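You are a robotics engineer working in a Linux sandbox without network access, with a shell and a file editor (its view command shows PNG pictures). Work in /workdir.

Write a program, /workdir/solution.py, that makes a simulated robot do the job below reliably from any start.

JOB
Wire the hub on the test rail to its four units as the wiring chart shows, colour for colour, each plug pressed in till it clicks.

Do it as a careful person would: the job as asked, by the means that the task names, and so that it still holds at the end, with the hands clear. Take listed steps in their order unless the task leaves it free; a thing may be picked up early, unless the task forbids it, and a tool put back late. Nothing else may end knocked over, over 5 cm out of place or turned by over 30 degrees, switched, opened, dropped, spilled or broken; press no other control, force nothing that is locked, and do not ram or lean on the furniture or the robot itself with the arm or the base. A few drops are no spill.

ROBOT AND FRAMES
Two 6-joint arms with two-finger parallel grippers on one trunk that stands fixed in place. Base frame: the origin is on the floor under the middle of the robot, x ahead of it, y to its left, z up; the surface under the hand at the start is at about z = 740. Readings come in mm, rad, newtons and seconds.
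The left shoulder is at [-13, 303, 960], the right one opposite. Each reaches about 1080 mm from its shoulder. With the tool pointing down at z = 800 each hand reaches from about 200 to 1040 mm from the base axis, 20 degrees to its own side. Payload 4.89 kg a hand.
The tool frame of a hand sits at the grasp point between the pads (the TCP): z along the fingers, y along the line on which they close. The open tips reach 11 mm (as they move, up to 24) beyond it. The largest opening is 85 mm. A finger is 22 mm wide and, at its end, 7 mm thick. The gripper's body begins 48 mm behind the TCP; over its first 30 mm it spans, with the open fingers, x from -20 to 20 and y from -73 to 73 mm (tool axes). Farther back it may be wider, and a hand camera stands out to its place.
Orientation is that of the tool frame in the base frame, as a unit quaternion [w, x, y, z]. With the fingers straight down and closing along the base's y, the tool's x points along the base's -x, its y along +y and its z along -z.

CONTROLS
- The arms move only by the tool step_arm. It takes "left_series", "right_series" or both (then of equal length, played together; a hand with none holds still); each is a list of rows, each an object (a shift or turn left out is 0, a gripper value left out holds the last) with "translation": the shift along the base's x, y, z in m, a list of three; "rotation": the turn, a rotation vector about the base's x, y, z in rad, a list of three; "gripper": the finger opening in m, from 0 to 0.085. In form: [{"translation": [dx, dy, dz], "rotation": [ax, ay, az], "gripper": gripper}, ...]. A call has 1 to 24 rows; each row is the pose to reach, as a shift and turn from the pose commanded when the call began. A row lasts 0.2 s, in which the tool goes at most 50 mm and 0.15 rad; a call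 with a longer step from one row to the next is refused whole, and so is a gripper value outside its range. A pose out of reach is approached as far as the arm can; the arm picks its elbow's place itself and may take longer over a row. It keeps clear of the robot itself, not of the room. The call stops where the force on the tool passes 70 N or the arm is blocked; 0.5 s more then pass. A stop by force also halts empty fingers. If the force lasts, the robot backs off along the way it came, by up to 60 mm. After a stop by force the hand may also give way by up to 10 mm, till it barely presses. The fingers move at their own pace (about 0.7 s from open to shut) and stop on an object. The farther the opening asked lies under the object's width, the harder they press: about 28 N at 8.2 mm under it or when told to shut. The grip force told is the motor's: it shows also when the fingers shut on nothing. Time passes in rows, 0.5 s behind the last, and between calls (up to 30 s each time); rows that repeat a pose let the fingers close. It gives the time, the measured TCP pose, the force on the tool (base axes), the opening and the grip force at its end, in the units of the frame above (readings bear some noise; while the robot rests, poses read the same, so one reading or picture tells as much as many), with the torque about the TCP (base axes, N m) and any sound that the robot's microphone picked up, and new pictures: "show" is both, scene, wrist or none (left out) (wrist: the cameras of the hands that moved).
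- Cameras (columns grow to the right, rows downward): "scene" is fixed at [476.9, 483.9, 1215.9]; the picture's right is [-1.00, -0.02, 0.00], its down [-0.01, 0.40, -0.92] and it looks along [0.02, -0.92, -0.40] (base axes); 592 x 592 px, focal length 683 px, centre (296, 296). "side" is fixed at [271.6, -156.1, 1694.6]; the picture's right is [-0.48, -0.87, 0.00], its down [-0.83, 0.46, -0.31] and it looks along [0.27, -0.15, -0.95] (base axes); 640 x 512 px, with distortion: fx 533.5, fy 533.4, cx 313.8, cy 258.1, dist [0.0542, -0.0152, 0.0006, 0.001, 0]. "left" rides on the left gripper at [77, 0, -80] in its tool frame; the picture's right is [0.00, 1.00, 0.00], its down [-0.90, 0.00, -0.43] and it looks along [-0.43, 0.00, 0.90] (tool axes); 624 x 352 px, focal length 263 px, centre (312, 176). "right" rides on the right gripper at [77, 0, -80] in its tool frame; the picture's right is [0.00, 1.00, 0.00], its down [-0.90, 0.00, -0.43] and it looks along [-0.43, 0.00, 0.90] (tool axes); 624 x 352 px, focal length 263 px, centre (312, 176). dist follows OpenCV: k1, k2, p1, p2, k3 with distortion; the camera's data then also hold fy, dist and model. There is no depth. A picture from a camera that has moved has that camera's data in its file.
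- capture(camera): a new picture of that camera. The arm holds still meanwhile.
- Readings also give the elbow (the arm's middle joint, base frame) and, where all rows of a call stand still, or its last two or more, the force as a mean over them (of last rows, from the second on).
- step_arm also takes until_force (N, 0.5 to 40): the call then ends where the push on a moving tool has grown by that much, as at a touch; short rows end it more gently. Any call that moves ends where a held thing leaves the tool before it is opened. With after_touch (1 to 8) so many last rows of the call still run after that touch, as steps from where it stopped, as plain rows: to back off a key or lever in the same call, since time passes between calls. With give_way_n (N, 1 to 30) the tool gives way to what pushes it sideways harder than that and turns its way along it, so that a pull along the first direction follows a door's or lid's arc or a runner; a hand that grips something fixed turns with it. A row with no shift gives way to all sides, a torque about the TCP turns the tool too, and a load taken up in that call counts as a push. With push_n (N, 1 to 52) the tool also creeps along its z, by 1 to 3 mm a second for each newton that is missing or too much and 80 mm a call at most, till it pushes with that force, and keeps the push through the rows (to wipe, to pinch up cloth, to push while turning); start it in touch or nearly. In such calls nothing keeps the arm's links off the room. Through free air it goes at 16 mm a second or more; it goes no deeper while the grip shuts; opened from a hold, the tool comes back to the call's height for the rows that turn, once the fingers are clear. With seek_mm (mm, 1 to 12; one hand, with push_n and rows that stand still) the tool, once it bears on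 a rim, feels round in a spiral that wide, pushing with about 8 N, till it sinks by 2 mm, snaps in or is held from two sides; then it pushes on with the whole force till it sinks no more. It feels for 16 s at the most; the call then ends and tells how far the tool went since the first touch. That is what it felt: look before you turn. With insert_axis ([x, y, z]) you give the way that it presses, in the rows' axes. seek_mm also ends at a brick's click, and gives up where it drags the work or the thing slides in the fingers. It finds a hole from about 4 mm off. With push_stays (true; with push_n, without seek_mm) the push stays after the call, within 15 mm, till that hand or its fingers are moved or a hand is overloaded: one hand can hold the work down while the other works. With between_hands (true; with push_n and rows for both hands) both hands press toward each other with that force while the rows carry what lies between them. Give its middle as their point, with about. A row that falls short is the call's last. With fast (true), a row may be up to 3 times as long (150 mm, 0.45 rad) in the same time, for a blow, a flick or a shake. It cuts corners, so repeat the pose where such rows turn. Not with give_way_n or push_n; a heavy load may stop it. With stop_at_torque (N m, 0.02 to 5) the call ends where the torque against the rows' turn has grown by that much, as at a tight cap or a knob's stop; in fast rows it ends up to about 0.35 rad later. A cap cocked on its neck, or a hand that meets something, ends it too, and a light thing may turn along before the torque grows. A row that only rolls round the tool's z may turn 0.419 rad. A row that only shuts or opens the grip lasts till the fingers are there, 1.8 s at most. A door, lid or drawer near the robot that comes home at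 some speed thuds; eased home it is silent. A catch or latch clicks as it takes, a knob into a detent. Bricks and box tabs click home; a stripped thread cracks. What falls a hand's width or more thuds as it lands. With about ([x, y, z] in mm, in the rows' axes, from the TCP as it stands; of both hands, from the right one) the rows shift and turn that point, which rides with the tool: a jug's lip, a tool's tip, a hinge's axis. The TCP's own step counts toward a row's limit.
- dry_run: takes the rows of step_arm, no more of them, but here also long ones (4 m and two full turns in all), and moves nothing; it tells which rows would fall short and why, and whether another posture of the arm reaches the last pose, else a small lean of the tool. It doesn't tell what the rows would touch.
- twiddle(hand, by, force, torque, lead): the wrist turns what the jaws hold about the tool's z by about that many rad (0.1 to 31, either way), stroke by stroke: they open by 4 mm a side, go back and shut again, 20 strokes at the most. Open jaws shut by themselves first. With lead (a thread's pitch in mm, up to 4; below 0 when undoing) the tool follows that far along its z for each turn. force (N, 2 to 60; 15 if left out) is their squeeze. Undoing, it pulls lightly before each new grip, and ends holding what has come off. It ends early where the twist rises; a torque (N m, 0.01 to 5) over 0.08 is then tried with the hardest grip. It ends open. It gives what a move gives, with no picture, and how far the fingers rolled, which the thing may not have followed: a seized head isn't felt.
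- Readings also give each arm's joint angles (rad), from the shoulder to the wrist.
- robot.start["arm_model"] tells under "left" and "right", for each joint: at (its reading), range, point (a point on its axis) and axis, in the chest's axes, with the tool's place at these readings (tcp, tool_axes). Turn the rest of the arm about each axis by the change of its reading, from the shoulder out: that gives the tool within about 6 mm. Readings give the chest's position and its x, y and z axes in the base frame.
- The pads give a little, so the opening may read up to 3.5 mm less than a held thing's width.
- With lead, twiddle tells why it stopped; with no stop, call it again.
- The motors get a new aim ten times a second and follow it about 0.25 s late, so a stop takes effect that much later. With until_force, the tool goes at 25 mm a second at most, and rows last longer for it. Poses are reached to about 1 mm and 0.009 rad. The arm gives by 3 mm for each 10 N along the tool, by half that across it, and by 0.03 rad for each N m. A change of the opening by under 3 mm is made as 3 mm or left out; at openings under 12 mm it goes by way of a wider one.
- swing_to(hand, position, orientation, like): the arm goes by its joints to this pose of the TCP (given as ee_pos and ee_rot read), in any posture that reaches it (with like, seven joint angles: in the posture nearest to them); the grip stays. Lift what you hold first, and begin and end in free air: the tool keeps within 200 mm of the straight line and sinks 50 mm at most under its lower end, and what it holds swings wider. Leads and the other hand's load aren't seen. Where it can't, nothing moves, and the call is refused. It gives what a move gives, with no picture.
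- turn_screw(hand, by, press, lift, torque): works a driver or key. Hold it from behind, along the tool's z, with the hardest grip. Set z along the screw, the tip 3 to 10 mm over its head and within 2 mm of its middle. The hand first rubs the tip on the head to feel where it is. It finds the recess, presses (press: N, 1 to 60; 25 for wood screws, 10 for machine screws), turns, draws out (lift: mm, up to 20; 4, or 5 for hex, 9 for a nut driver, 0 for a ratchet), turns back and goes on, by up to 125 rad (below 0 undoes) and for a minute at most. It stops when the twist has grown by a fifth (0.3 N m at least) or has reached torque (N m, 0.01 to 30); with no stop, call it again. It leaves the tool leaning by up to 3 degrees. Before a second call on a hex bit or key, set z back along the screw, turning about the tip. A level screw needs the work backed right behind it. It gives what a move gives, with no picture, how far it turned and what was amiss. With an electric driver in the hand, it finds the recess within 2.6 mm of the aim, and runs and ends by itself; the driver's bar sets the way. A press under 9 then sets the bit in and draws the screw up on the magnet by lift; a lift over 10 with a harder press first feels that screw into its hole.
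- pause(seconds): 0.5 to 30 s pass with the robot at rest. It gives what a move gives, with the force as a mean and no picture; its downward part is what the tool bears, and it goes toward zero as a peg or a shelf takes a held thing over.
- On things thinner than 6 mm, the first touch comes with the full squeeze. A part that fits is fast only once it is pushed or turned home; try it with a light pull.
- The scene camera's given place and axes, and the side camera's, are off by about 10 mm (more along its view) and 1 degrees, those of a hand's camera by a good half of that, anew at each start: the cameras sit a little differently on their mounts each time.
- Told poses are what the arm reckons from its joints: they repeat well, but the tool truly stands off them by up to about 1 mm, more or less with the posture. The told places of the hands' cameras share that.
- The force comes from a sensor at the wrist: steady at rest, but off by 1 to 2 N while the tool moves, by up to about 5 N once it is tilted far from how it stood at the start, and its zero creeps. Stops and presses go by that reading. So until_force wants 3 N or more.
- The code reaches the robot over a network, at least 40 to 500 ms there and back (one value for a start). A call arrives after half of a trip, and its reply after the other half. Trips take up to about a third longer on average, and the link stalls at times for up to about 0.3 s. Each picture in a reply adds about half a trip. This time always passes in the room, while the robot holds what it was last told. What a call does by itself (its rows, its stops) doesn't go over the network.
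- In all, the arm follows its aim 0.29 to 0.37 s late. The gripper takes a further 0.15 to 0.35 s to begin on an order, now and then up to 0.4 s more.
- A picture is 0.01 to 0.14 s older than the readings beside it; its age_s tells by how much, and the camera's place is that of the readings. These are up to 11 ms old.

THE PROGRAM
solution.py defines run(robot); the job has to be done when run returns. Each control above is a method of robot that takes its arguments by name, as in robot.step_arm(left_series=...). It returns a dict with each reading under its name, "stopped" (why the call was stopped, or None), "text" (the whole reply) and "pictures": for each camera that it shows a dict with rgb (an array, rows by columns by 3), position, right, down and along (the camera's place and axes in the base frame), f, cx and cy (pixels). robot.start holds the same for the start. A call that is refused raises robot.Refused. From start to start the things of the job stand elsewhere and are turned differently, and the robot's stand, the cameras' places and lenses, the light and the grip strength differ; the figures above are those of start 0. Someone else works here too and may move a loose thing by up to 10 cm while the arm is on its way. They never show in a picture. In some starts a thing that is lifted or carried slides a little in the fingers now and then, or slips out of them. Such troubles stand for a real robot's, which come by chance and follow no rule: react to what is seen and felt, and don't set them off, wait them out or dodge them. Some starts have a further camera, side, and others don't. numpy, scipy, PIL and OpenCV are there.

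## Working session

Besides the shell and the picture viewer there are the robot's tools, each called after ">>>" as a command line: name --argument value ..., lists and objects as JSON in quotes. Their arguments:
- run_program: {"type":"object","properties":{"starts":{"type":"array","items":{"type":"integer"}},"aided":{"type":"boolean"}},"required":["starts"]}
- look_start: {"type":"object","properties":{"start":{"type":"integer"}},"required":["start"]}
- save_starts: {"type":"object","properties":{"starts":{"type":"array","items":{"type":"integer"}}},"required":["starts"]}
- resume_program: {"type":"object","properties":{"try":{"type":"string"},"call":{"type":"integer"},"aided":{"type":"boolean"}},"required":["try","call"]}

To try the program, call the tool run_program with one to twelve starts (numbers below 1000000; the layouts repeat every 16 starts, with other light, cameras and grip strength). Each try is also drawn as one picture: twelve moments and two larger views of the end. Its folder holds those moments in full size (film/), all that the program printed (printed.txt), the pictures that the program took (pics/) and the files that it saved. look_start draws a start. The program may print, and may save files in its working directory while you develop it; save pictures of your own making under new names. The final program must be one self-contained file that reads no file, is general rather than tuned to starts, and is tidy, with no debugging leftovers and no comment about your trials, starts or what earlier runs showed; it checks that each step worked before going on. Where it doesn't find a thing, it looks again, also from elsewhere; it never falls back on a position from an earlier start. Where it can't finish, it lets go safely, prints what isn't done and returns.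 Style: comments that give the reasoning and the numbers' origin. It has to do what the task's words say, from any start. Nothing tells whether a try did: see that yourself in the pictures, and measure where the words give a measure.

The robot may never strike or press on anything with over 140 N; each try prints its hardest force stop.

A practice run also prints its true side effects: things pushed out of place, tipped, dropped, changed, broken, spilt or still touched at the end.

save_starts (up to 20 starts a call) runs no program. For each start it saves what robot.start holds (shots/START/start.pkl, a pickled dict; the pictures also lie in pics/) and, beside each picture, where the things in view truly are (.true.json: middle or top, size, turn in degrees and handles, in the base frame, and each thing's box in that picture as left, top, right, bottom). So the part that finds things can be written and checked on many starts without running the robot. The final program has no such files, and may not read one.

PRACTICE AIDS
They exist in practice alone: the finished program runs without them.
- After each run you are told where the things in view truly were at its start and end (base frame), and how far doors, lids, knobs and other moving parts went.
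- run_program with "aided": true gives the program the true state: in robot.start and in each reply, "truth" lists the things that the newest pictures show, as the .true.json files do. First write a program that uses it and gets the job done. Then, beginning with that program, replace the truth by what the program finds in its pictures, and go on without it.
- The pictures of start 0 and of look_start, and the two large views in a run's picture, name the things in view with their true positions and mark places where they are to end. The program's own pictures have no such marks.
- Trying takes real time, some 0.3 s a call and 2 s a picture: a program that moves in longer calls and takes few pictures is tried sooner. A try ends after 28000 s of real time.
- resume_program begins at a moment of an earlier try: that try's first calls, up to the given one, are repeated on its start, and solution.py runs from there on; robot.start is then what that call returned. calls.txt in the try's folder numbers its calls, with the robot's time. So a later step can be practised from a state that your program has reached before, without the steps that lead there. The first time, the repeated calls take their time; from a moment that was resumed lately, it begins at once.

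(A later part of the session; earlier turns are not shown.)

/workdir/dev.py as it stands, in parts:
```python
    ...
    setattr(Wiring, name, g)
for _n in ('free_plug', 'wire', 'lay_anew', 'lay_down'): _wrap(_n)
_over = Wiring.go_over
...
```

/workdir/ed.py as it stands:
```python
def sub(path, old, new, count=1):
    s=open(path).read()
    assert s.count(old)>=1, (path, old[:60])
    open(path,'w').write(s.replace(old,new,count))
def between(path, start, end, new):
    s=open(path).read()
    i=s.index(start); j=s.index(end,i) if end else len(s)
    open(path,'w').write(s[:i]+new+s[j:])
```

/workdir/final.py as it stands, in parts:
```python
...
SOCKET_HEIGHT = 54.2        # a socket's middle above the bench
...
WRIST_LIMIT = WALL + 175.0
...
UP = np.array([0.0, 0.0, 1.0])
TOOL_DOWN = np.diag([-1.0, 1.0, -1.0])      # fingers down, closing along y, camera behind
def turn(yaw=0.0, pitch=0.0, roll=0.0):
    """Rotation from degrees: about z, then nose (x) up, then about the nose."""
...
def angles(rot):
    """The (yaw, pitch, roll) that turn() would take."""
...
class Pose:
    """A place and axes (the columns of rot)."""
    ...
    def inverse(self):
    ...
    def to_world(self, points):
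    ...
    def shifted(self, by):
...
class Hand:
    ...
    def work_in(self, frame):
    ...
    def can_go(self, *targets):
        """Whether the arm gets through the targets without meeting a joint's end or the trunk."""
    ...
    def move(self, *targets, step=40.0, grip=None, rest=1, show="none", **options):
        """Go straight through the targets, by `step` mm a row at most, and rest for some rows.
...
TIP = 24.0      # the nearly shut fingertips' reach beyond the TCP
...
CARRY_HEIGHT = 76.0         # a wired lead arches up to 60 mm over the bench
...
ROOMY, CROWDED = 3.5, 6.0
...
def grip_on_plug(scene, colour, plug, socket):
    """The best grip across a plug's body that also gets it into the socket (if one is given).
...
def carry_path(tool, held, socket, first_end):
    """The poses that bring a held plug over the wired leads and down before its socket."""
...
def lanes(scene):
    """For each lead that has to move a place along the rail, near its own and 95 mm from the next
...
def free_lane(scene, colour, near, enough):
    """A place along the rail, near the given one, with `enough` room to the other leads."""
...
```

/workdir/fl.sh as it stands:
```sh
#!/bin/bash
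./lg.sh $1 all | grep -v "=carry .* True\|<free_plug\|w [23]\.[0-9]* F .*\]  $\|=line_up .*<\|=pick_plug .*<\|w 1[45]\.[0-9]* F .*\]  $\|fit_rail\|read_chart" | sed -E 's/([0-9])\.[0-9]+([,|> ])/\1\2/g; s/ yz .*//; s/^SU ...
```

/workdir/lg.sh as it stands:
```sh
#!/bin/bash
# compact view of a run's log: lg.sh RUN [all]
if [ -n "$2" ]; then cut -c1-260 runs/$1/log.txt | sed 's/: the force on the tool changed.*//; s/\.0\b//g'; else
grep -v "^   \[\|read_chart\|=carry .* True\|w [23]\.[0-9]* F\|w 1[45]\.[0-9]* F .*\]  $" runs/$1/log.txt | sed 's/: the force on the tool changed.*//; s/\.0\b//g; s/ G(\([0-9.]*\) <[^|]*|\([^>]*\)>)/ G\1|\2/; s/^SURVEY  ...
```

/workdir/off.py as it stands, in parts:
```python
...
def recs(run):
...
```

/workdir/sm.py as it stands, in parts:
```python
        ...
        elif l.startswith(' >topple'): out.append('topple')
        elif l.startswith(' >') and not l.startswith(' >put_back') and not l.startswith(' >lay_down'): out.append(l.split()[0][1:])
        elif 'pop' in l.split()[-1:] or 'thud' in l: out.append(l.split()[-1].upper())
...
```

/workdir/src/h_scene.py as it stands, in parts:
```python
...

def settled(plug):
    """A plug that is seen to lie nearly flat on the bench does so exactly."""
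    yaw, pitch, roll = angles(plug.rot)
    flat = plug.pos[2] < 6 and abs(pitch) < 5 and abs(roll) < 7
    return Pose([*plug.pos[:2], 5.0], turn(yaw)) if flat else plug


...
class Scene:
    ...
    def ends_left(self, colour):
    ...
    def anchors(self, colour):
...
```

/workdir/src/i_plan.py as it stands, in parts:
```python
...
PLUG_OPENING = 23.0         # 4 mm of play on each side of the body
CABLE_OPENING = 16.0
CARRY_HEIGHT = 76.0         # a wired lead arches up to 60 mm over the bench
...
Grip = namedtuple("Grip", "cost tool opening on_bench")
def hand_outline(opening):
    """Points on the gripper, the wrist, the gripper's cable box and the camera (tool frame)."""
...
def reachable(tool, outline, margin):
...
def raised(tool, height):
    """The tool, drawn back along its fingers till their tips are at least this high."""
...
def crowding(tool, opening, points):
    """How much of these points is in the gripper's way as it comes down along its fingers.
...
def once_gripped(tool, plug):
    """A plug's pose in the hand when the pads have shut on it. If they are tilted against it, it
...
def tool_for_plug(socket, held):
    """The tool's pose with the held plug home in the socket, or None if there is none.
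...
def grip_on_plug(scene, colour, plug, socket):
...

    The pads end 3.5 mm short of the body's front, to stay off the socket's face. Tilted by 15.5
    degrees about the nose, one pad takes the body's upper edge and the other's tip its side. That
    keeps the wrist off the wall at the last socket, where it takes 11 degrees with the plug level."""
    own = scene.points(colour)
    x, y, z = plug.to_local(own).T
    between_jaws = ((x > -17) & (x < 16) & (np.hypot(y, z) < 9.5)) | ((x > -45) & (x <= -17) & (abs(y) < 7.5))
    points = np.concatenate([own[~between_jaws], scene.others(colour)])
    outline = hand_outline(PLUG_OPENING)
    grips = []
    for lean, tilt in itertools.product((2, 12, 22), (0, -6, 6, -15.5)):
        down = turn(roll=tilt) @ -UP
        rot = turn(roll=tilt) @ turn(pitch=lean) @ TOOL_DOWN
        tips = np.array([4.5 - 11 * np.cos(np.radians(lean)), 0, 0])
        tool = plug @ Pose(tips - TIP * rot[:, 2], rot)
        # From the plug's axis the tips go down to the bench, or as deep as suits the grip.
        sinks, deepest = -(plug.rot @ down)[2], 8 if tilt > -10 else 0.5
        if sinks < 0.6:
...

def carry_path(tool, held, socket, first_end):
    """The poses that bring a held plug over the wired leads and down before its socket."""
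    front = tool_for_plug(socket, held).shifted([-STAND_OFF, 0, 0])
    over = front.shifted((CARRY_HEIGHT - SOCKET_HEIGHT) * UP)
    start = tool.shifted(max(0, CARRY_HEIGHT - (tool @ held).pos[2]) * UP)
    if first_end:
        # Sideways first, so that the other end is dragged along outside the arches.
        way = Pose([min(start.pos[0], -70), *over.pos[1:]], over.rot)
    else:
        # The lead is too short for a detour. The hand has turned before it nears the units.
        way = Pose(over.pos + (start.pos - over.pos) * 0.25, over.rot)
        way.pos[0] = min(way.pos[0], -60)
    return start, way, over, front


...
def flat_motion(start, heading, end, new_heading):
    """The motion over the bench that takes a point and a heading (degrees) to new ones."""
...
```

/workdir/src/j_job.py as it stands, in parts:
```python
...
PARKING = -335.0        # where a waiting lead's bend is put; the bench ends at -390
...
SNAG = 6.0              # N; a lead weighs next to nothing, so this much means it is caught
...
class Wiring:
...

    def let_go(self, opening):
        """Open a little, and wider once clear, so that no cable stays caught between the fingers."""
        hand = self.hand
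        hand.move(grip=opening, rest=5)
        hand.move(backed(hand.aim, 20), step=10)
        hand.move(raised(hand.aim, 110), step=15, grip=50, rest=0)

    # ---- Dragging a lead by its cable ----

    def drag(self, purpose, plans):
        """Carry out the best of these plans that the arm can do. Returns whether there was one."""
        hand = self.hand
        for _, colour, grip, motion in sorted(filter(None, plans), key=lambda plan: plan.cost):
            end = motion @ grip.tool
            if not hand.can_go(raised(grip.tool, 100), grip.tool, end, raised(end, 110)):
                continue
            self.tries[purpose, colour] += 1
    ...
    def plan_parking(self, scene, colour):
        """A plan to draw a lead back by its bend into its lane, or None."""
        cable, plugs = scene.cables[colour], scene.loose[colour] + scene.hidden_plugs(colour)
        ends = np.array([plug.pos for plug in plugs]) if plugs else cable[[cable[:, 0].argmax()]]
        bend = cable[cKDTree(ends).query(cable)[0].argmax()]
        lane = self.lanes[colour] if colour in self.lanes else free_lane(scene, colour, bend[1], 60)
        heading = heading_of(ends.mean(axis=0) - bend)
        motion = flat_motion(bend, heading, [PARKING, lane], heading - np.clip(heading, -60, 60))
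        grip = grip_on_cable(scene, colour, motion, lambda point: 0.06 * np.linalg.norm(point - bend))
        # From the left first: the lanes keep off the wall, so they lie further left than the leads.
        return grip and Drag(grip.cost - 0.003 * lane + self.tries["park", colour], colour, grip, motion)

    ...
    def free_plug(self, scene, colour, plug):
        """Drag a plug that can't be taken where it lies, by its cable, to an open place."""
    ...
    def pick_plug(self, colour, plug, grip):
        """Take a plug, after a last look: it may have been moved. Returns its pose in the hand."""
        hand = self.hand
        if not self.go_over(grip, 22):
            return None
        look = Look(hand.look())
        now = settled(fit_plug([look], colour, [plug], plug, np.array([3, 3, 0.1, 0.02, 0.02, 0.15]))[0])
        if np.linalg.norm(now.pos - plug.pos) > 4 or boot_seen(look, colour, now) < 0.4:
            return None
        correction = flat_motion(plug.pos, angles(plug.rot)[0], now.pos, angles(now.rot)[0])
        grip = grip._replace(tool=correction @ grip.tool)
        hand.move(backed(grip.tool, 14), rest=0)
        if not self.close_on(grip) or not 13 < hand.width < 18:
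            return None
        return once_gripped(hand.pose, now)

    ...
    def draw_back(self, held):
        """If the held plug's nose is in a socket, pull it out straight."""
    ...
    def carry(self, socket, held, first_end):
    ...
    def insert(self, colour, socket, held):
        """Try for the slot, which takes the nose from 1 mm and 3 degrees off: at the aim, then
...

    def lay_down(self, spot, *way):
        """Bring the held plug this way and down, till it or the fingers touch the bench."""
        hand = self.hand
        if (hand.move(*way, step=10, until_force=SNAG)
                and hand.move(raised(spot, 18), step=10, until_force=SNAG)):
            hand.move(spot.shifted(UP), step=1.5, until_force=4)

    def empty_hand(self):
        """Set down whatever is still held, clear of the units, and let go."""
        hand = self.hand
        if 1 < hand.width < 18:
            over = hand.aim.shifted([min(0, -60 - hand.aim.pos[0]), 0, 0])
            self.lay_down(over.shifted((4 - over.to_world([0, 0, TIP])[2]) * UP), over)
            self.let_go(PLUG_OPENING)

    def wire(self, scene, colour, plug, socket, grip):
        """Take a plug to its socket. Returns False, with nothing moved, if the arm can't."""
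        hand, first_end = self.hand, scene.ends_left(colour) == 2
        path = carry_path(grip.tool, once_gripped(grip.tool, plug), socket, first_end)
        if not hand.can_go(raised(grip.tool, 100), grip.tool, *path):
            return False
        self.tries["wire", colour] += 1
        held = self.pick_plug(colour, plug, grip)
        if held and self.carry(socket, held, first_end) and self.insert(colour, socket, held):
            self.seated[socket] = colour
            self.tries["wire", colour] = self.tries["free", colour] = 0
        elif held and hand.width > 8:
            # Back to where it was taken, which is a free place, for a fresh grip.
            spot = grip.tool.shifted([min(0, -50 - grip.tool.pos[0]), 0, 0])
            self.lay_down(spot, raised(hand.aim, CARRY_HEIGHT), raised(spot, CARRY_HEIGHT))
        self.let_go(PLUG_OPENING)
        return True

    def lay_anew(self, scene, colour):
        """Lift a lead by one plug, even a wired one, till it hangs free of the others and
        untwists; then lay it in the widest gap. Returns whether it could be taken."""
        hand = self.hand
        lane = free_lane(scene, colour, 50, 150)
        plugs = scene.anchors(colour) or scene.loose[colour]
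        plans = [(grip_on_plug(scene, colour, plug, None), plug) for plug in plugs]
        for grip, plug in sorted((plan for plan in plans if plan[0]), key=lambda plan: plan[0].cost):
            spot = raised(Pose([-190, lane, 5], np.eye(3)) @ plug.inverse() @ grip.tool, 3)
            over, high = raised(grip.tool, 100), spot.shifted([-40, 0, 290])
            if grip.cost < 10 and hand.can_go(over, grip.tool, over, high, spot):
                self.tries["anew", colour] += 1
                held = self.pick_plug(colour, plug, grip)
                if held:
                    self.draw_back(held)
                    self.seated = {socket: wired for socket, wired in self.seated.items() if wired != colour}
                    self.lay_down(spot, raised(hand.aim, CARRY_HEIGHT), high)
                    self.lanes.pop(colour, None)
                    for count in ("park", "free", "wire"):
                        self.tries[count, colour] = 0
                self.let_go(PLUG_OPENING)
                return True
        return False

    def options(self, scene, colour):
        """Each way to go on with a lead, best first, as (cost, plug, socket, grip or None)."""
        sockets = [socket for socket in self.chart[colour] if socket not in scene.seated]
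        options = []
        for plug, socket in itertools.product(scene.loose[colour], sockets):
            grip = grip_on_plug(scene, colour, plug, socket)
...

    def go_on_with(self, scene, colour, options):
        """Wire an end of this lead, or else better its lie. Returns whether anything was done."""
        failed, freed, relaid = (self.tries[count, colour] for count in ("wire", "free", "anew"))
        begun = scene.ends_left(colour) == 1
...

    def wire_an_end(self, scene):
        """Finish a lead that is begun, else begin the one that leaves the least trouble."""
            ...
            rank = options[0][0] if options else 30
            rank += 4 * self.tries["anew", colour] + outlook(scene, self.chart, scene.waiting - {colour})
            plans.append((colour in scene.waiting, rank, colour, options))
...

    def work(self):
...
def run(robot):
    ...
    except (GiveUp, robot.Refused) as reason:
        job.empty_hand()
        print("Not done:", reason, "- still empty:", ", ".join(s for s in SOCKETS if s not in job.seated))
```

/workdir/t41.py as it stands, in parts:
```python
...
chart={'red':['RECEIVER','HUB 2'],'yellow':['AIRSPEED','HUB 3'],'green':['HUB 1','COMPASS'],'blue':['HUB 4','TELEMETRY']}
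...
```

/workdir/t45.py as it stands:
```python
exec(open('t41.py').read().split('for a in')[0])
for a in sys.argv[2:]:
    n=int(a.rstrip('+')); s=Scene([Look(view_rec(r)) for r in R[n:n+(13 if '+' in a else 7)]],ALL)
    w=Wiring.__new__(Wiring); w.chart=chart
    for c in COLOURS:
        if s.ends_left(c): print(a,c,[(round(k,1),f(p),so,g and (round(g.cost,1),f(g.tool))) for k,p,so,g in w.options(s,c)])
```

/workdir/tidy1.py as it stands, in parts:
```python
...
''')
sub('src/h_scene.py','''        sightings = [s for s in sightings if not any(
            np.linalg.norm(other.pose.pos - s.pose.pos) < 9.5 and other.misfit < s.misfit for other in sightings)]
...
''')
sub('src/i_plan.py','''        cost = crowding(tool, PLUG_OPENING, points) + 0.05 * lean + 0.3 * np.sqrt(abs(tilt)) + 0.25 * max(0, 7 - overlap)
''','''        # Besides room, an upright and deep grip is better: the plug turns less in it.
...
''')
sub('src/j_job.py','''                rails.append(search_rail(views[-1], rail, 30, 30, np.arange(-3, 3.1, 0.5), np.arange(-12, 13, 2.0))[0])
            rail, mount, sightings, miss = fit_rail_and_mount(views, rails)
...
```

View /workdir/v/a.png

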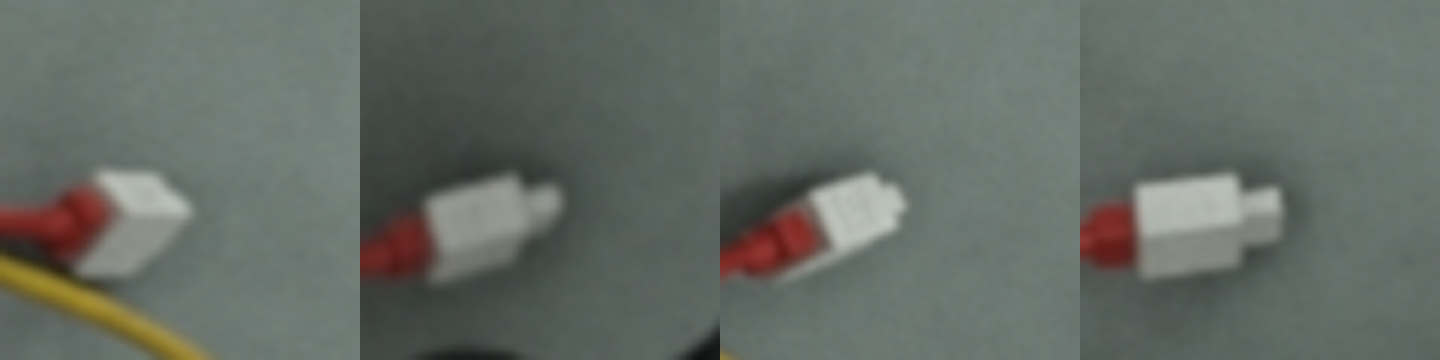

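```bash
cd /workdir && cp -r src keep/src_029 && python - <<'EOF'
from ed import *
between('src/i_plan.py','    outline = hand_outline(PLUG_OPENING)\n    grips = []','\n\ndef carry_path','''    outlines = {opening: hand_outline(opening) for opening in (PLUG_OPENING, TIGHT_OPENING)}
    best = None
    for opening, lean, tilt in itertools.product(outlines, (2, 12, 22, 32), (0, -6, 6, -15.5, 15.5)):
        # A roomy, upright and deep grip is best: the plug turns least in it.
        cost = 0.3 * (PLUG_OPENING - opening) + 0.05 * lean + 0.3 * np.sqrt(abs(tilt))
        down, outline = plug.rot @ turn(roll=tilt) @ -UP, outlines[opening]
        if down[2] > -0.6 or (best and best.cost < cost):
            continue
        rot = turn(roll=tilt) @ turn(pitch=lean) @ TOOL_DOWN
        tips = np.array([4.5 - 11 * np.cos(np.radians(lean)), 0, 0])
        tool = plug @ Pose(tips - TIP * rot[:, 2], rot)
        # From the plug's axis the tips go down to the bench, or as deep as suits the grip.
        to_bench, deepest = (tool.to_world(outline)[:, 2].min() - 0.3) / -down[2], 8 if abs(tilt) < 10 else 0.5
        depth = min(to_bench, deepest)
        tool = tool.shifted(down * depth)
        overlap = depth + 5 - 7.4 * abs(np.sin(np.radians(tilt))) + 5 * np.sin(np.radians(lean))
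        if overlap < 2 or not (reachable(tool, outline, 2) and reachable(raised(tool, 90), outline, 10)):
            continue
        if socket and not tool_for_plug(socket, once_gripped(tool, plug)):
            continue
        cost += crowding(tool, opening, points) + 0.25 * max(0, 7 - overlap)
        if not best or cost < best.cost:
            best = Grip(cost, tool, opening, to_bench < deepest)
    return best
''')
sub('src/i_plan.py','CABLE_OPENING = 16.0','TIGHT_OPENING = 20.0        # where that has no room\nCABLE_OPENING = 16.0')
sub('src/j_job.py','''        motion = flat_motion(bend, heading, [PARKING, lane], heading - np.clip(heading, -60, 60))
''','''        motion = flat_motion(bend, heading, [PARKING, lane], heading - np.clip(heading, -60, 60))
        # A lead that has lost its U reaches further back than its bend.
        motion = motion.shifted([max(0, PARKING - 10 - motion.to_world(cable)[:, 0].min()), 0, 0])
''')
sub('src/j_job.py','''not 13 < hand.width < 18:
            return None''','''not 8 < hand.width < 19:       # 10 by its wide faces, 18 at most
            return None''')
sub('src/j_job.py','''        if held and self.carry(socket, held, first_end) and self.insert(colour, socket, held):
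''','''        if held and hand.width > 13 and self.carry(socket, held, first_end) and self.insert(colour, socket, held):
''')
between('src/j_job.py','    def lay_down(self','    def wire(self','''    def lay_down(self, spot, *way):
        """Bring the held plug this way and down, till it or the fingers touch the bench. If the
        lead is caught on the way, it is set down right there, clear of the units."""
        hand = self.hand
        for pose in [*way, raised(spot, 18)]:
            if not hand.move(pose, step=10, rest=0, until_force=SNAG):
                over = hand.aim.shifted([min(0, -60 - hand.aim.pos[0]), 0, 0])
                spot = over.shifted((4 - over.to_world([0, 0, TIP])[2]) * UP)
                hand.move(over, raised(spot, 18), step=10, until_force=SNAG)
                break
        hand.move(spot.shifted(UP), step=1.5, until_force=4)

    def empty_hand(self):
        """Set down whatever is still held, clear of the units, and let go."""
        hand = self.hand
        if 1 < hand.width < 18:
            over = hand.aim.shifted([min(0, -60 - hand.aim.pos[0]), 0, 0])
            self.lay_down(over.shifted((4 - over.to_world([0, 0, TIP])[2]) * UP), over)
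            self.let_go(PLUG_OPENING)

''')
EOF
sed -n '/def lay_down/,/def options/p' src/j_job.py | head -5
```

```text
    def lay_down(self, spot, *way):
        """Bring the held plug this way and down, till it or the fingers touch the bench. If the
        lead is caught on the way, it is set down right there, clear of the units."""
        hand = self.hand
        for pose in [*way, raised(spot, 18)]:
```

```bash
cd /workdir && python - <<'EOF'
from ed import *
between('src/j_job.py','    def lay_down(self','    def options(self','''    def wire(self, scene, colour, plug, socket, grip):
        """Take a plug to its socket. Returns False, with nothing moved, if the arm can't."""
        hand, first_end = self.hand, scene.ends_left(colour) == 2
        path = carry_path(grip.tool, once_gripped(grip.tool, plug), socket, first_end)
        if not hand.can_go(raised(grip.tool, 100), grip.tool, *path):
            return False
        self.tries["wire", colour] += 1
        held = self.pick_plug(colour, plug, grip)
        if not held or hand.width < 13:
            self.let_go(PLUG_OPENING)
        elif self.carry(socket, held, first_end) and self.insert(colour, socket, held):
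            self.seated[socket] = colour
            self.tries["wire", colour] = self.tries["free", colour] = 0
            self.let_go(PLUG_OPENING)
        else:
            # Back to where it was taken, which is a free place, for a fresh grip.
            self.put_down(raised(hand.aim, CARRY_HEIGHT), raised(grip.tool, CARRY_HEIGHT))
        return True

    # ---- Bettering the lie of a lead that can't be wired as it is ----

    def lift_and_lay(self, scene, colour, plug, *way):
        """Take a plug from above, however it is rolled, bring it through these poses and put it
        down. Returns whether it could be taken."""
        hand = self.hand
        grip = grip_on_plug(scene, colour, unrolled(plug), None)
        if not grip or grip.cost > 10:
            return False
        over, path = raised(grip.tool, 100), [pose @ unrolled(plug).inverse() @ grip.tool for pose in way]
        if not hand.can_go(over, grip.tool, over, *path):
            return False
        self.tries["lift", colour] += 1
        held = self.pick_plug(colour, plug, grip)
        if not held:
            self.let_go(PLUG_OPENING)
            return True
        self.draw_back(held)
        self.put_down(raised(hand.aim, CARRY_HEIGHT), *path)
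        self.lanes.pop(colour, None)
        for count in ("park", "free", "wire"):
            self.tries[count, colour] = 0
        return True

    def lay_flat(self, scene, colour, plug):
        """The cable's twist may hold a begun lead's plug on edge, and it springs back if it is
        tipped over. So it is lifted till the cable is nearly tight and bends sharply at the boot.
        Some of that bend stays, and its lever lays the plug on its face."""
        anchor, = scene.anchors(colour)
        high = Pose([-130, max(anchor.pos[1], WRIST_LIMIT), 0], np.eye(3))
        aside = (high.to_world([-21, 0, 0]) - anchor.to_world([-21, 0, 0]))[:2]
        # Of the 308 mm of cable between the sleeves, 28 are left for the bends.
        high.pos[2] = SOCKET_HEIGHT + np.sqrt(280 ** 2 - aside @ aside)
        back = Pose([*plug.pos[:2], CARRY_HEIGHT], turn(angles(plug.rot)[0]))
        return self.lift_and_lay(scene, colour, plug, high, back)

    def lay_anew(self, scene, colour):
        """Lift a lead by one plug, even a wired one, till it hangs free of the others and
        untwists; then lay it in the widest gap."""
        lane = free_lane(scene, colour, 50, 150)
        way = Pose([-230, lane, 295], np.eye(3)), Pose([-190, lane, 25], np.eye(3))
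        plugs = sorted(scene.anchors(colour) or scene.loose[colour], key=lambda plug: -plug.rot[2, 2])
        return any(self.lift_and_lay(scene, colour, plug, *way) for plug in plugs)

    # ---- Deciding what to do ----

''')
sub('src/j_job.py','''    # ---- Dragging a lead by its cable ----
''','''    def put_down(self, *way):
        """Carry what is held this way, or till it snags. Then lower it, clear of the units, till
        it or the fingers touch the bench, and let go."""
        hand = self.hand
        if 1 < hand.width < 19:
            hand.move(*way, step=10, until_force=SNAG)
            over = hand.aim.shifted([min(0, -60 - hand.aim.pos[0]), 0, 0])
            spot = over.shifted(-over.to_world(hand_outline(hand.width))[:, 2].min() * UP)
            if hand.move(over, spot.shifted(15 * UP), step=10, until_force=SNAG):
                hand.move(spot.shifted(UP), step=1.5, until_force=4)
        self.let_go(PLUG_OPENING)

    # ---- Dragging a lead by its cable ----
''')
sub('src/j_job.py','job.empty_hand()','job.put_down()')
between('src/j_job.py','        failed, freed, relaid =','    def wire_an_end','''        failed, freed, lifted = (self.tries[count, colour] for count in ("wire", "free", "lift"))
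        begun = scene.ends_left(colour) == 1
        for _, plug, socket, grip in options:
            cost = grip.cost if grip and failed < 2 else np.inf
            if cost < ROOMY and self.wire(scene, colour, plug, socket, grip):
                return True
            on_edge = abs(angles(plug.rot)[2]) > 45
            if begun and on_edge and lifted < 3 and self.lay_flat(scene, colour, plug):
                return True
            if freed < 2 and self.free_plug(scene, colour, plug):
                return True
            if cost < CROWDED + 2 * lifted and self.wire(scene, colour, plug, socket, grip):
                return True
        return lifted < 5 and self.lay_anew(scene, colour)

''')
sub('src/j_job.py','4 * self.tries["anew", colour]','4 * self.tries["lift", colour]')
sub('src/h_scene.py','def settled(plug):','''def unrolled(plug):
    return Pose(plug.pos, turn(*angles(plug.rot)[:2]))


def settled(plug):''')
sub('dev.py',"('free_plug', 'wire', 'lay_anew', 'lay_down')","('free_plug', 'wire', 'lay_anew', 'lay_flat', 'put_down')")
sub('sm.py',"' >lay_down'","' >put_down'")
EOF
cat > x10.py <<'EOF'

def setup(robot, rail, mount, seated):
    job = Wiring(robot); H = job.hand
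    H.work_in(Pose(rail, np.eye(3))); H.wrist_limit = WRIST_LIMIT; H.mount = np.array(mount) * [1, 1, 1, 1e-3, 1e-3, 1e-3]
    job.chart = {'red': ['RECEIVER', 'HUB 2'], 'yellow': ['AIRSPEED', 'HUB 3'], 'green': ['HUB 1', 'COMPASS'], 'blue': ['HUB 4', 'TELEMETRY']}
    job.seated = {s: c for c in job.chart for s in job.chart[c]}; job.lanes = {}
    job.find_rail = job.find_chart = lambda: None
    return job

def _run(robot):
    job = setup(robot, [687.1, -270.1, 740.4], [-4.3, -1.1, 0.5, 4.0, -5.3, 7.5], None)
    job.work()
EOF
./build.sh x10.py; python - <<'EOF'
import re
L=[l.split() for l in open('/workdir/runs/029_start102/calls.txt')]
# surveys begin after a let_go; list the calls near the time when blue sat in HUB 4
from off import *
R=recs('029_start102'); print([R[k][0] for k in (0,100,400,644,699,793)], len(R))
print([ (l[0],l[1]) for l in L if l[-1]=='dry_run'][-16:])
EOF
python t45.py 029_start102 145+ 158+ 283+ 2>&1 | sed 's/np.float64//g' | tail
```

```text
[2, 305, 929, 1414, 1536, 1706] 794
[('1285', '3339.5'), ('1311', '3404.3'), ('1351', '3499.6'), ('1382', '3592.6'), ('1408', '3657.4'), ('1434', '3721.4'), ('1472', '3815.6'), ('1503', '3907.8'), ('1529', '3971.8'), ('1555', '4035.4'), ('1556', '4035.7'), ('1579', '4089.9'), ('1580', '4090.2'), ('1603', '4146.4'), ('1604', '4146.7'), ('1628', '4203.3')]
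145+ red [(8, '<-58,127,12|57,-38,2>', 'RECEIVER', ((20.2), '<-63,128,38|65,-7,-11>'))]
145+ blue [((8.0), '<-169,77,9|9,-1,66>', 'TELEMETRY', None), ((18.0), '<-169,77,9|9,-1,66>', 'HUB 4', None), ((20.1), '<-155,121,5|7,-0,0>', 'HUB 4', ((0.1), '<-163,120,25|7,2,0>')), ((22.6), '<-155,121,5|7,-0,0>', 'TELEMETRY', ((2.4), '<-164,127,29|8,2,-16>'))]
158+ red [(8, '<-83,111,13|93,-32,46>', 'RECEIVER', None)]
158+ blue [((8.0), '<-169,77,9|10,-0,67>', 'TELEMETRY', None), ((18.0), '<-169,77,9|10,-0,67>', 'HUB 4', None), ((20.1), '<-156,121,5|7,-0,0>', 'HUB 4', ((0.1), '<-163,121,25|7,2,-0>')), ((22.6), '<-156,121,5|7,-0,0>', 'TELEMETRY', ((2.4), '<-164,127,29|8,2,-16>'))]
283+ red [(8, '<-209,137,8|-60,3,82>', 'RECEIVER', None), (8, '<-209,137,8|-60,3,82>', 'HUB 2', None), (25, '<-371,32,4|-112,-0,0>', None, None)]
283+ blue [((8.0), '<-242,82,8|74,-5,85>', 'TELEMETRY', None), ((18.5), '<-242,82,8|74,-5,85>', 'HUB 4', None), ((28.0), '<-246,102,5|47,-0,0>', 'HUB 4', ((15.0), '<-256,101,29|48,2,-16>')), ((28.2), '<-246,102,5|47,-0,0>', 'TELEMETRY', ((15.0), '<-256,101,29|48,2,-16>'))]
```

>>> resume_program --try "029_start102" --call 1627 --aided true

```text
start 102: the program ran to its end; ended at 6466 s after 873 calls; force stops 0; side effects: none; picture: runs/034_start102/film.png
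truly, at the start (base frame, mm): red signal lead middle [549.0, -304.0, 744.0]; red lead plug middle [640.0, -308.0, 745.0], turned -110.0 degrees; red lead plug middle [636.0, -357.0, 745.0], turned -111.0 degrees; yellow signal lead middle [497.0, -68.0, 743.0]; yellow lead plug middle [594.0, -61.0, 745.0], turned -100.0 degrees; yellow lead plug middle [585.0, -108.0, 745.0], turned -100.0 degrees; green signal lead middle [455.0, -440.0, 743.0]; green lead plug middle [535.0, -387.0, 745.0], turned -71.0 degrees; green lead plug middle [551.0, -432.0, 745.0], turned -71.0 degrees; blue signal lead middle [532.0, -246.0, 746.0]; blue lead plug middle [623.0, -235.0, 746.0], turned -93.0 degrees; blue lead plug middle [595.0, -187.0, 749.0], turned 172.0 degrees; tail servo middle [587.0, 78.0, 762.0], turned 0.0 degrees; tail servo middle [587.0, 130.0, 762.0], turned 0.0 degrees; servo arm middle [487.0, 181.0, 759.0], turned -90.0 degrees; thumb nut middle [487.0, 235.0, 764.0], turned -90.0 degrees
truly, at the end (base frame, mm): red signal lead middle [348.0, -201.0, 749.0]; red lead plug middle [440.0, -196.0, 749.0], turned 122.0 degrees; red lead plug middle [381.0, -139.0, 750.0], turned 126.0 degrees; yellow signal lead middle [607.0, -220.0, 780.0]; yellow lead plug middle [679.0, -286.0, 794.0], turned -92.0 degrees; yellow lead plug middle [679.0, -145.0, 794.0], turned -88.0 degrees; green signal lead middle [600.0, -290.0, 780.0]; green lead plug middle [677.0, -219.0, 794.0], turned -90.0 degrees; green lead plug middle [678.0, -394.0, 794.0], turned -93.0 degrees; blue signal lead middle [532.0, -297.0, 763.0]; blue lead plug middle [679.0, -321.0, 794.0], turned -90.0 degrees; blue lead plug middle [442.0, -381.0, 750.0], turned -150.0 degrees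; tail servo middle [587.0, 78.0, 762.0], turned 0.0 degrees; tail servo middle [587.0, 130.0, 762.0], turned 0.0 degrees; servo arm middle [487.0, 181.0, 759.0], turned -90.0 degrees; thumb nut middle [487.0, 235.0, 764.0], turned -90.0 degrees
Traceback (most recent call last):
  File "solution.py", line 1609, in run
    _run(robot)
    ~~~~^^^^^^^
  File "solution.py", line 1626, in _run
    job.work()
    ~~~~~~~~^^
  File "solution.py", line 1484, in work
    raise GiveUp("no way was found to go on")
<run_path>.GiveUp: no way was found to go on
```

```bash
cd /workdir; ./fl.sh 034_start102 | grep -v "put_down\|>drag" | cut -c1-170 | head -120
```

```text
L0 n4 LOST [r [<-210,135,8|-62,3,81>]] [b [<-212,-57,5|-1> <-215,-72,15|36,29,-18>]]
 >free_plug 14  blue <-215,-72,15|36,29,-18>
L13 n4  [r [<-210,135,8|-62,3,81>]] [b [<-207,-58,5|10> <-213,-105,8|26,-1,66>]]
 >free_plug 40  blue <-213,-105,8|26,-1,66>
L26 n4  [r [<-210,135,8|-62,3,80>]] [b [<-228,-76,5|14> <-240,-133,9|26,-0,68>]]
 >wire 66  blue <-228,-76,5|14> HUB 4 G(0 <-235,-78,24|14,2,0>)
  =press 89 CLICK
L41 n5  [r [<-210,135,8|-61,3,82>]] [b [<-171,-158,7|-72,2,87>]]
 >lay_flat 106  blue <-171,-158,7|-72,2,87>
    call 115 t 4480 <-174,-149,24|-73,5,-0> w 10 F [-0, -1, -0.5]  
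L55 n5  [r [<-210,135,8|-61,3,82>]] [b [<-174,-158,9|-43,-8,-60>]]
 >lay_flat 137  blue <-174,-158,9|-43,-8,-60>
    call 145 t 4575 <-180,-152,26|-43,4,0> w 10 F [-0, -1, -0.5]  
L69 n5  [r [<-210,135,8|-61,3,81>]] [b [<-175,-160,10|-36,-8,-54>]]
 >lay_flat 167  blue <-175,-160,10|-36,-8,-54>
    call 175 t 4668 <-183,-155,26|-36,4,0> w 10 F [-0, -1, -0.7]  
L83 n5  [r [<-210,135,8|-62,2,82>]] [b [<-176,-163,10|-35,-8,-54>]]
 >free_plug 197  blue <-176,-163,10|-35,-8,-54>
L96 n5  [r [<-210,135,8|-61,4,82>]] [b [<-188,-140,10|-49,-5,-53>]]
 >free_plug 223  blue <-188,-140,10|-49,-5,-53>
L109 n5  [r [<-210,135,8|-62,3,81>]] [b [<-190,-104,9|-49,-3,-49>]]
 >lay_anew 248  blue
    call 257 t 4897 <-32,-50,69|-1,12,0> w 15 F [1, -1, -1.1]  pop
L123 n4 LOST [r [<-210,136,8|-62,3,82>]] [b [<-193,-99,5|-23> <-267,-150,11|11,-17,-73>]]
 >free_plug 279  red <-210,136,8|-62,3,82>
L136 n4  [r [<-192,137,8|-55,5,84>]] [b [<-193,-100,5|-23> <-267,-150,11|11,-17,-72>]]
 >free_plug 305  red <-192,137,8|-55,5,84>
L149 n4  [r [<-374,79,9|129,6,-48> <-161,151,10|-52,11,86>]] [b [<-193,-99,5|-22> <-267,-150,11|11,-17,-72>]]
 >lay_anew 325  red
    call 334 t 5106 <-369,73,25|130,8,0> w 17 F [0, -0, -0.2]  
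L157 n4  [r [<-226,133,10|108,13,66> <-197,209,10|22,10,-52>]] [b [<-193,-99,5|-23> <-267,-150,11|11,-17,-72>]]
 >free_plug 350  red <-226,133,10|108,13,66>
L164 n4  [r [<-186,195,10|3,9,-55> <-236,123,10|83,13,66>]] [b [<-193,-99,5|-23> <-267,-150,11|12,-17,-74>]]
 >free_plug 370  red <-236,123,10|83,13,66>
L171 n4  [r [<-183,175,9|-27,8,-54> <-297,130,10|81,11,69>]] [b [<-193,-99,5|-23> <-267,-150,11|12,-16,-72>]]
 >lay_anew 390  red
    call 399 t 5287 <-191,179,25|-26,10,0> w 10 F [0, -1, -1.2]  
L179 n4  [r [<-248,149,10|84,13,69> <-191,205,9|9,17,90>]] [b [<-193,-99,5|-23> <-267,-150,11|11,-16,-72>]]
 >free_plug 415  red <-248,149,10|84,13,69>
L186 n4  [r [<-268,137,10|66,13,68> <-189,194,9|-8,16,-89>]] [b [<-193,-99,5|-23> <-267,-150,11|11,-17,-73>]]
 >free_plug 435  red <-268,137,10|66,13,68>
L193 n4  [r [<-289,112,11|72,10,-40> <-195,169,9|-16,17,-89>]] [b [<-193,-100,5|-23> <-267,-150,11|11,-17,-72>]]
 >wire 455  red <-289,112,11|72,10,-40> HUB 2 G(2 <-301,105,31|72,12,-25>)
    call 464 t 5462 <-302,107,30|75,12,-25> w 10 F [2, -2, -0.5]  
L201 n4  [r [<-195,169,9|-16,17,-88> <-289,112,10|73,12,68>]] [b [<-193,-99,5|-23> <-267,-150,11|11,-17,-72>]]
 >lay_anew 475  red
    call 484 t 5509 <-293,101,25|73,14,-0> w 10 F [1, -1, 0.2]  
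L209 n4  [r [<-160,111,11|-90,22,85> <-192,201,9|-13,11,70>]] [b [<-193,-99,5|-23> <-267,-150,11|11,-17,-73>]]
 >free_plug 500  red <-160,111,11|-90,22,85>
L216 n4  [r [<-144,85,9|-67,15,90> <-211,172,9|15,10,78>]] [b [<-193,-99,5|-23> <-267,-150,11|12,-16,-73>]]
 >free_plug 520  red <-211,172,9|15,10,78>
L223 n4  [r [<-144,84,9|-69,14,-90> <-187,157,8|3,7,87>]] [b [<-193,-99,5|-23> <-267,-150,11|12,-16,-72>]]
 >lay_anew 540  red
  =pick_plug 544 None
L231 n4  [r [<-144,84,9|-69,14,-90> <-187,156,8|2,8,82>]] [b [<-193,-99,5|-23> <-267,-150,11|11,-17,-72>]]
 >free_plug 555  blue <-267,-150,11|11,-17,-72>
  =cannot 556 [<-321,-153,123|-7,15,0> <-298,-156,36|-7,15,0> <-275,-135,36|-7,15,-0> <-301,-132,133|-7,15,-0>]
  =cannot 557 [<-321,-153,123|-7,15,0> <-298,-156,36|-7,15,0> <-305,-120,36|-7,15,-0> <-331,-117,133|-7,15,-0>]
  =cannot 558 [<-321,-153,123|-7,15,0> <-298,-156,36|-7,15,0> <-320,-105,36|-7,15,-0> <-346,-102,133|-7,15,-0>]
  =cannot 559 [<-321,-153,123|-7,15,0> <-298,-156,36|-7,15,0> <-260,-45,36|-7,15,-0> <-286,-42,133|-7,15,-0>]
  =cannot 560 [<-321,-153,123|-7,15,0> <-298,-156,36|-7,15,0> <-170,-135,36|-7,15,-0> <-196,-132,133|-7,15,-0>]
  =cannot 561 [<-321,-153,123|-7,15,0> <-298,-156,36|-7,15,0> <-170,-120,36|-7,15,-0> <-196,-117,133|-7,15,-0>]
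  =cannot 562 [<-321,-153,123|-7,15,0> <-298,-156,36|-7,15,0> <-200,-60,36|-7,15,-0> <-226,-57,133|-7,15,-0>]
  =cannot 563 [<-321,-153,123|-7,15,0> <-298,-156,36|-7,15,0> <-185,-75,36|-7,15,-0> <-211,-72,133|-7,15,-0>]
 >wire 563  blue <-193,-99,5|-23> HUB 4 G(0 <-200,-97,24|-23,2,0>)
  =press 585 CLICK
L240 n5  [r [<-144,84,9|-69,14,-89> <-186,156,9|-1,10,73>]] [b [<-242,-160,10|-78,-10,-65>]]
 >free_plug 596  blue <-242,-160,10|-78,-10,-65>
L247 n5  [r [<-144,84,9|-69,14,90> <-187,156,9|-1,10,73>]] [b [<-244,-135,10|-80,-11,-63>]]
 >free_plug 615  blue <-244,-135,10|-80,-11,-63>
L254 n5  [r [<-144,84,9|-69,14,-89> <-186,156,8|0,9,77>]] [b [<-207,-139,10|-62,-7,-63>]]
 >lay_anew 634  blue
    call 643 t 5890 <-32,-50,69|0,12,0> w 15 F [2, -2, -1.7]  pop
L262 n4 LOST [r [<-144,84,9|-69,15,-89> <-186,155,9|-2,11,72>]] [b [<-192,-99,5|-23> <-261,-151,11|4,-16,-80>]]
 >lay_anew 665  red
    call 674 t 5986 <-197,156,25|-2,13,0> w 10 F [1, -2, -1]  
L276 n4  [r [<-161,140,10|-74,16,-77> <-196,201,9|-15,11,69>]] [b [<-192,-99,5|-23> <-261,-151,10|3,-16,-80>]]
 >free_plug 690  blue <-261,-151,10|3,-16,-80>
  =cannot 691 [<-316,-149,123|-8,15,0> <-293,-152,35|-8,15,0> <-307,-131,35|-8,15,0> <-333,-128,133|-8,15,0>]
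  =cannot 692 [<-316,-149,123|-8,15,0> <-293,-152,35|-8,15,0> <-292,-116,35|-8,15,0> <-318,-113,133|-8,15,0>]
  =cannot 693 [<-316,-149,123|-8,15,0> <-293,-152,35|-8,15,0> <-322,-116,35|-8,15,0> <-348,-113,133|-8,15,0>]
  =cannot 694 [<-316,-149,123|-8,15,0> <-293,-152,35|-8,15,0> <-307,-101,35|-8,15,0> <-333,-98,133|-8,15,0>]
  =cannot 695 [<-316,-149,123|-8,15,0> <-293,-152,35|-8,15,0> <-172,-116,35|-8,15,0> <-198,-113,133|-8,15,0>]
  =cannot 696 [<-316,-149,123|-8,15,0> <-293,-152,35|-8,15,0> <-262,-26,35|-8,15,0> <-288,-23,133|-8,15,0>]
  =cannot 697 [<-316,-149,123|-8,15,0> <-293,-152,35|-8,15,0> <-247,-26,35|-8,15,0> <-273,-23,133|-8,15,0>]
  =cannot 698 [<-316,-149,123|-8,15,0> <-293,-152,35|-8,15,0> <-172,-101,35|-8,15,0> <-198,-98,133|-8,15,0>]
 >wire 698  blue <-192,-99,5|-23> HUB 4 G(0 <-199,-96,24|-23,2,0>)
  =press 721 CLICK
L285 n5  [r [<-196,201,10|-15,11,69> <-166,139,12|-87,24,67>]] [b [<-237,-165,10|-82,-10,-69>]]
 >free_plug 732  blue <-237,-165,10|-82,-10,-69>
L292 n5  [r [<-163,140,8|-80,15,89> <-196,201,9|-15,11,68>]] [b [<-228,-140,10|-73,-11,-67>]]
 >free_plug 757  blue <-228,-140,10|-73,-11,-67>
L305 n5  [r [<-196,201,10|-16,11,69> <-166,140,12|-87,26,67>]] [b [<-244,-110,9|-79,-7,-68>]]
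 >free_plug 776  red <-166,140,12|-87,26,67>
L312 n5  [r [<-207,185,10|22,12,-40> <-138,137,8|-45,15,-89>]] [b [<-244,-110,10|-79,-8,-68>]]
L319 n5  [r [<-204,81,13|-85,33,89> <-240,170,9|-11,10,73>]] [b [<-244,-110,10|-79,-7,-68>]]
 >free_plug 815  red <-204,81,13|-85,33,89>
L326 n5  [r [<-247,74,9|-57,14,-89> <-298,131,10|9,10,-30>]] [b [<-244,-110,9|-79,-7,-69>]]
 >wire 835  red <-298,131,10|9,10,-30> HUB 2 G(1 <-311,140,31|10,12,-24>)
    call 843 t 6399 <-310,138,29|18,12,-24> w 10 F [0, -1, -2.4]  
L334 n5  [r [<-247,74,9|-58,15,-90> <-302,131,10|12,10,-34>]] [b [<-244,-110,10|-78,-7,-68>]]
 >wire 854  red <-302,131,10|12,10,-34> HUB 2 G(2 <-315,136,30|13,12,-19>)
    call 862 t 6441 <-314,137,31|20,12,-19> w 10 F [0, -1, -3.1]  
L342 n5  [r [<-247,74,9|-58,17,-88> <-307,133,8|19,8,-33>]] [b [<-244,-110,10|-79,-7,-68>]]
Traceback (most recent call last):
  File "solution.py", line 1609, in run
    _run(robot)
    ~~~~^^^^^^^
  File "solution.py", line 1626, in _run
    job.work()
    ~~~~~~~~^^
  File "solution.py", line 1484, in work
    raise GiveUp("no way was found to go on")
<run_path>.GiveUp: no way was found to go on

END real 1227 MB 459 grip [39.70]
```

```bash
cd /workdir && ls && ls src keep && wc -l src/*.py && cat build.sh && awk 'length>110' src/[a-p]_*.py | head
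```

```text
build.sh
common.py
dev.py
e0.npy
ed.py
ev.py
final.py
fl.sh
keep
lg.sh
lib0.py
map.py
mkrec.py
off.py
pics
runs
shots
sm.py
solution.py
src
st.py
start0
t1.py
t10.py
t11.py
t12.py
t13.py
t14.py
t15.py
t16.py
t17.py
t18.py
t19.py
t2.py
t20.py
t21.py
t22.py
t23.py
t24.py
t25.py
t3.py
t30.py
t31.py
t32.py
t33.py
t4.py
t40.py
t41.py
t42.py
t43.py
t44.py
t45.py
t5.py
t6.py
t7.py
t8.py
t9.py
tidy1.py
top.py
v
x10.py
x3.py
x4.py
x5.py
x6.py
x7.py
x8.py
x9.py
keep:
final_019.py
final_020.py
final_022.py
final_024.py
final_026.py
final_028.py
src_029

src:
a_base.py
b_hand.py
c_view.py
collect.py
d_rail.py
e_leads.py
f_fit.py
g_chart.py
h_scene.py
i_plan.py
j_job.py
x0.py
x1.py
x2.py
   93 src/a_base.py
   85 src/b_hand.py
   49 src/c_view.py
   31 src/collect.py
  107 src/d_rail.py
  174 src/e_leads.py
  108 src/f_fit.py
   32 src/g_chart.py
  121 src/h_scene.py
  283 src/i_plan.py
  445 src/j_job.py
    8 src/x0.py
   35 src/x1.py
   34 src/x2.py
 1605 total
#!/bin/bash
cd /workdir; cat src/[a-p]_*.py > final.py; if [ "$1" = final ]; then cp final.py solution.py; else cat final.py dev.py $1 > solution.py; fi; python -m pyflakes final.py 2>/dev/null; python -c "import ast;ast.parse(open('solution.py').read())"
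        to_bench, deepest = (tool.to_world(outline)[:, 2].min() - 0.3) / -down[2], 8 if abs(tilt) < 10 else 0.5
```

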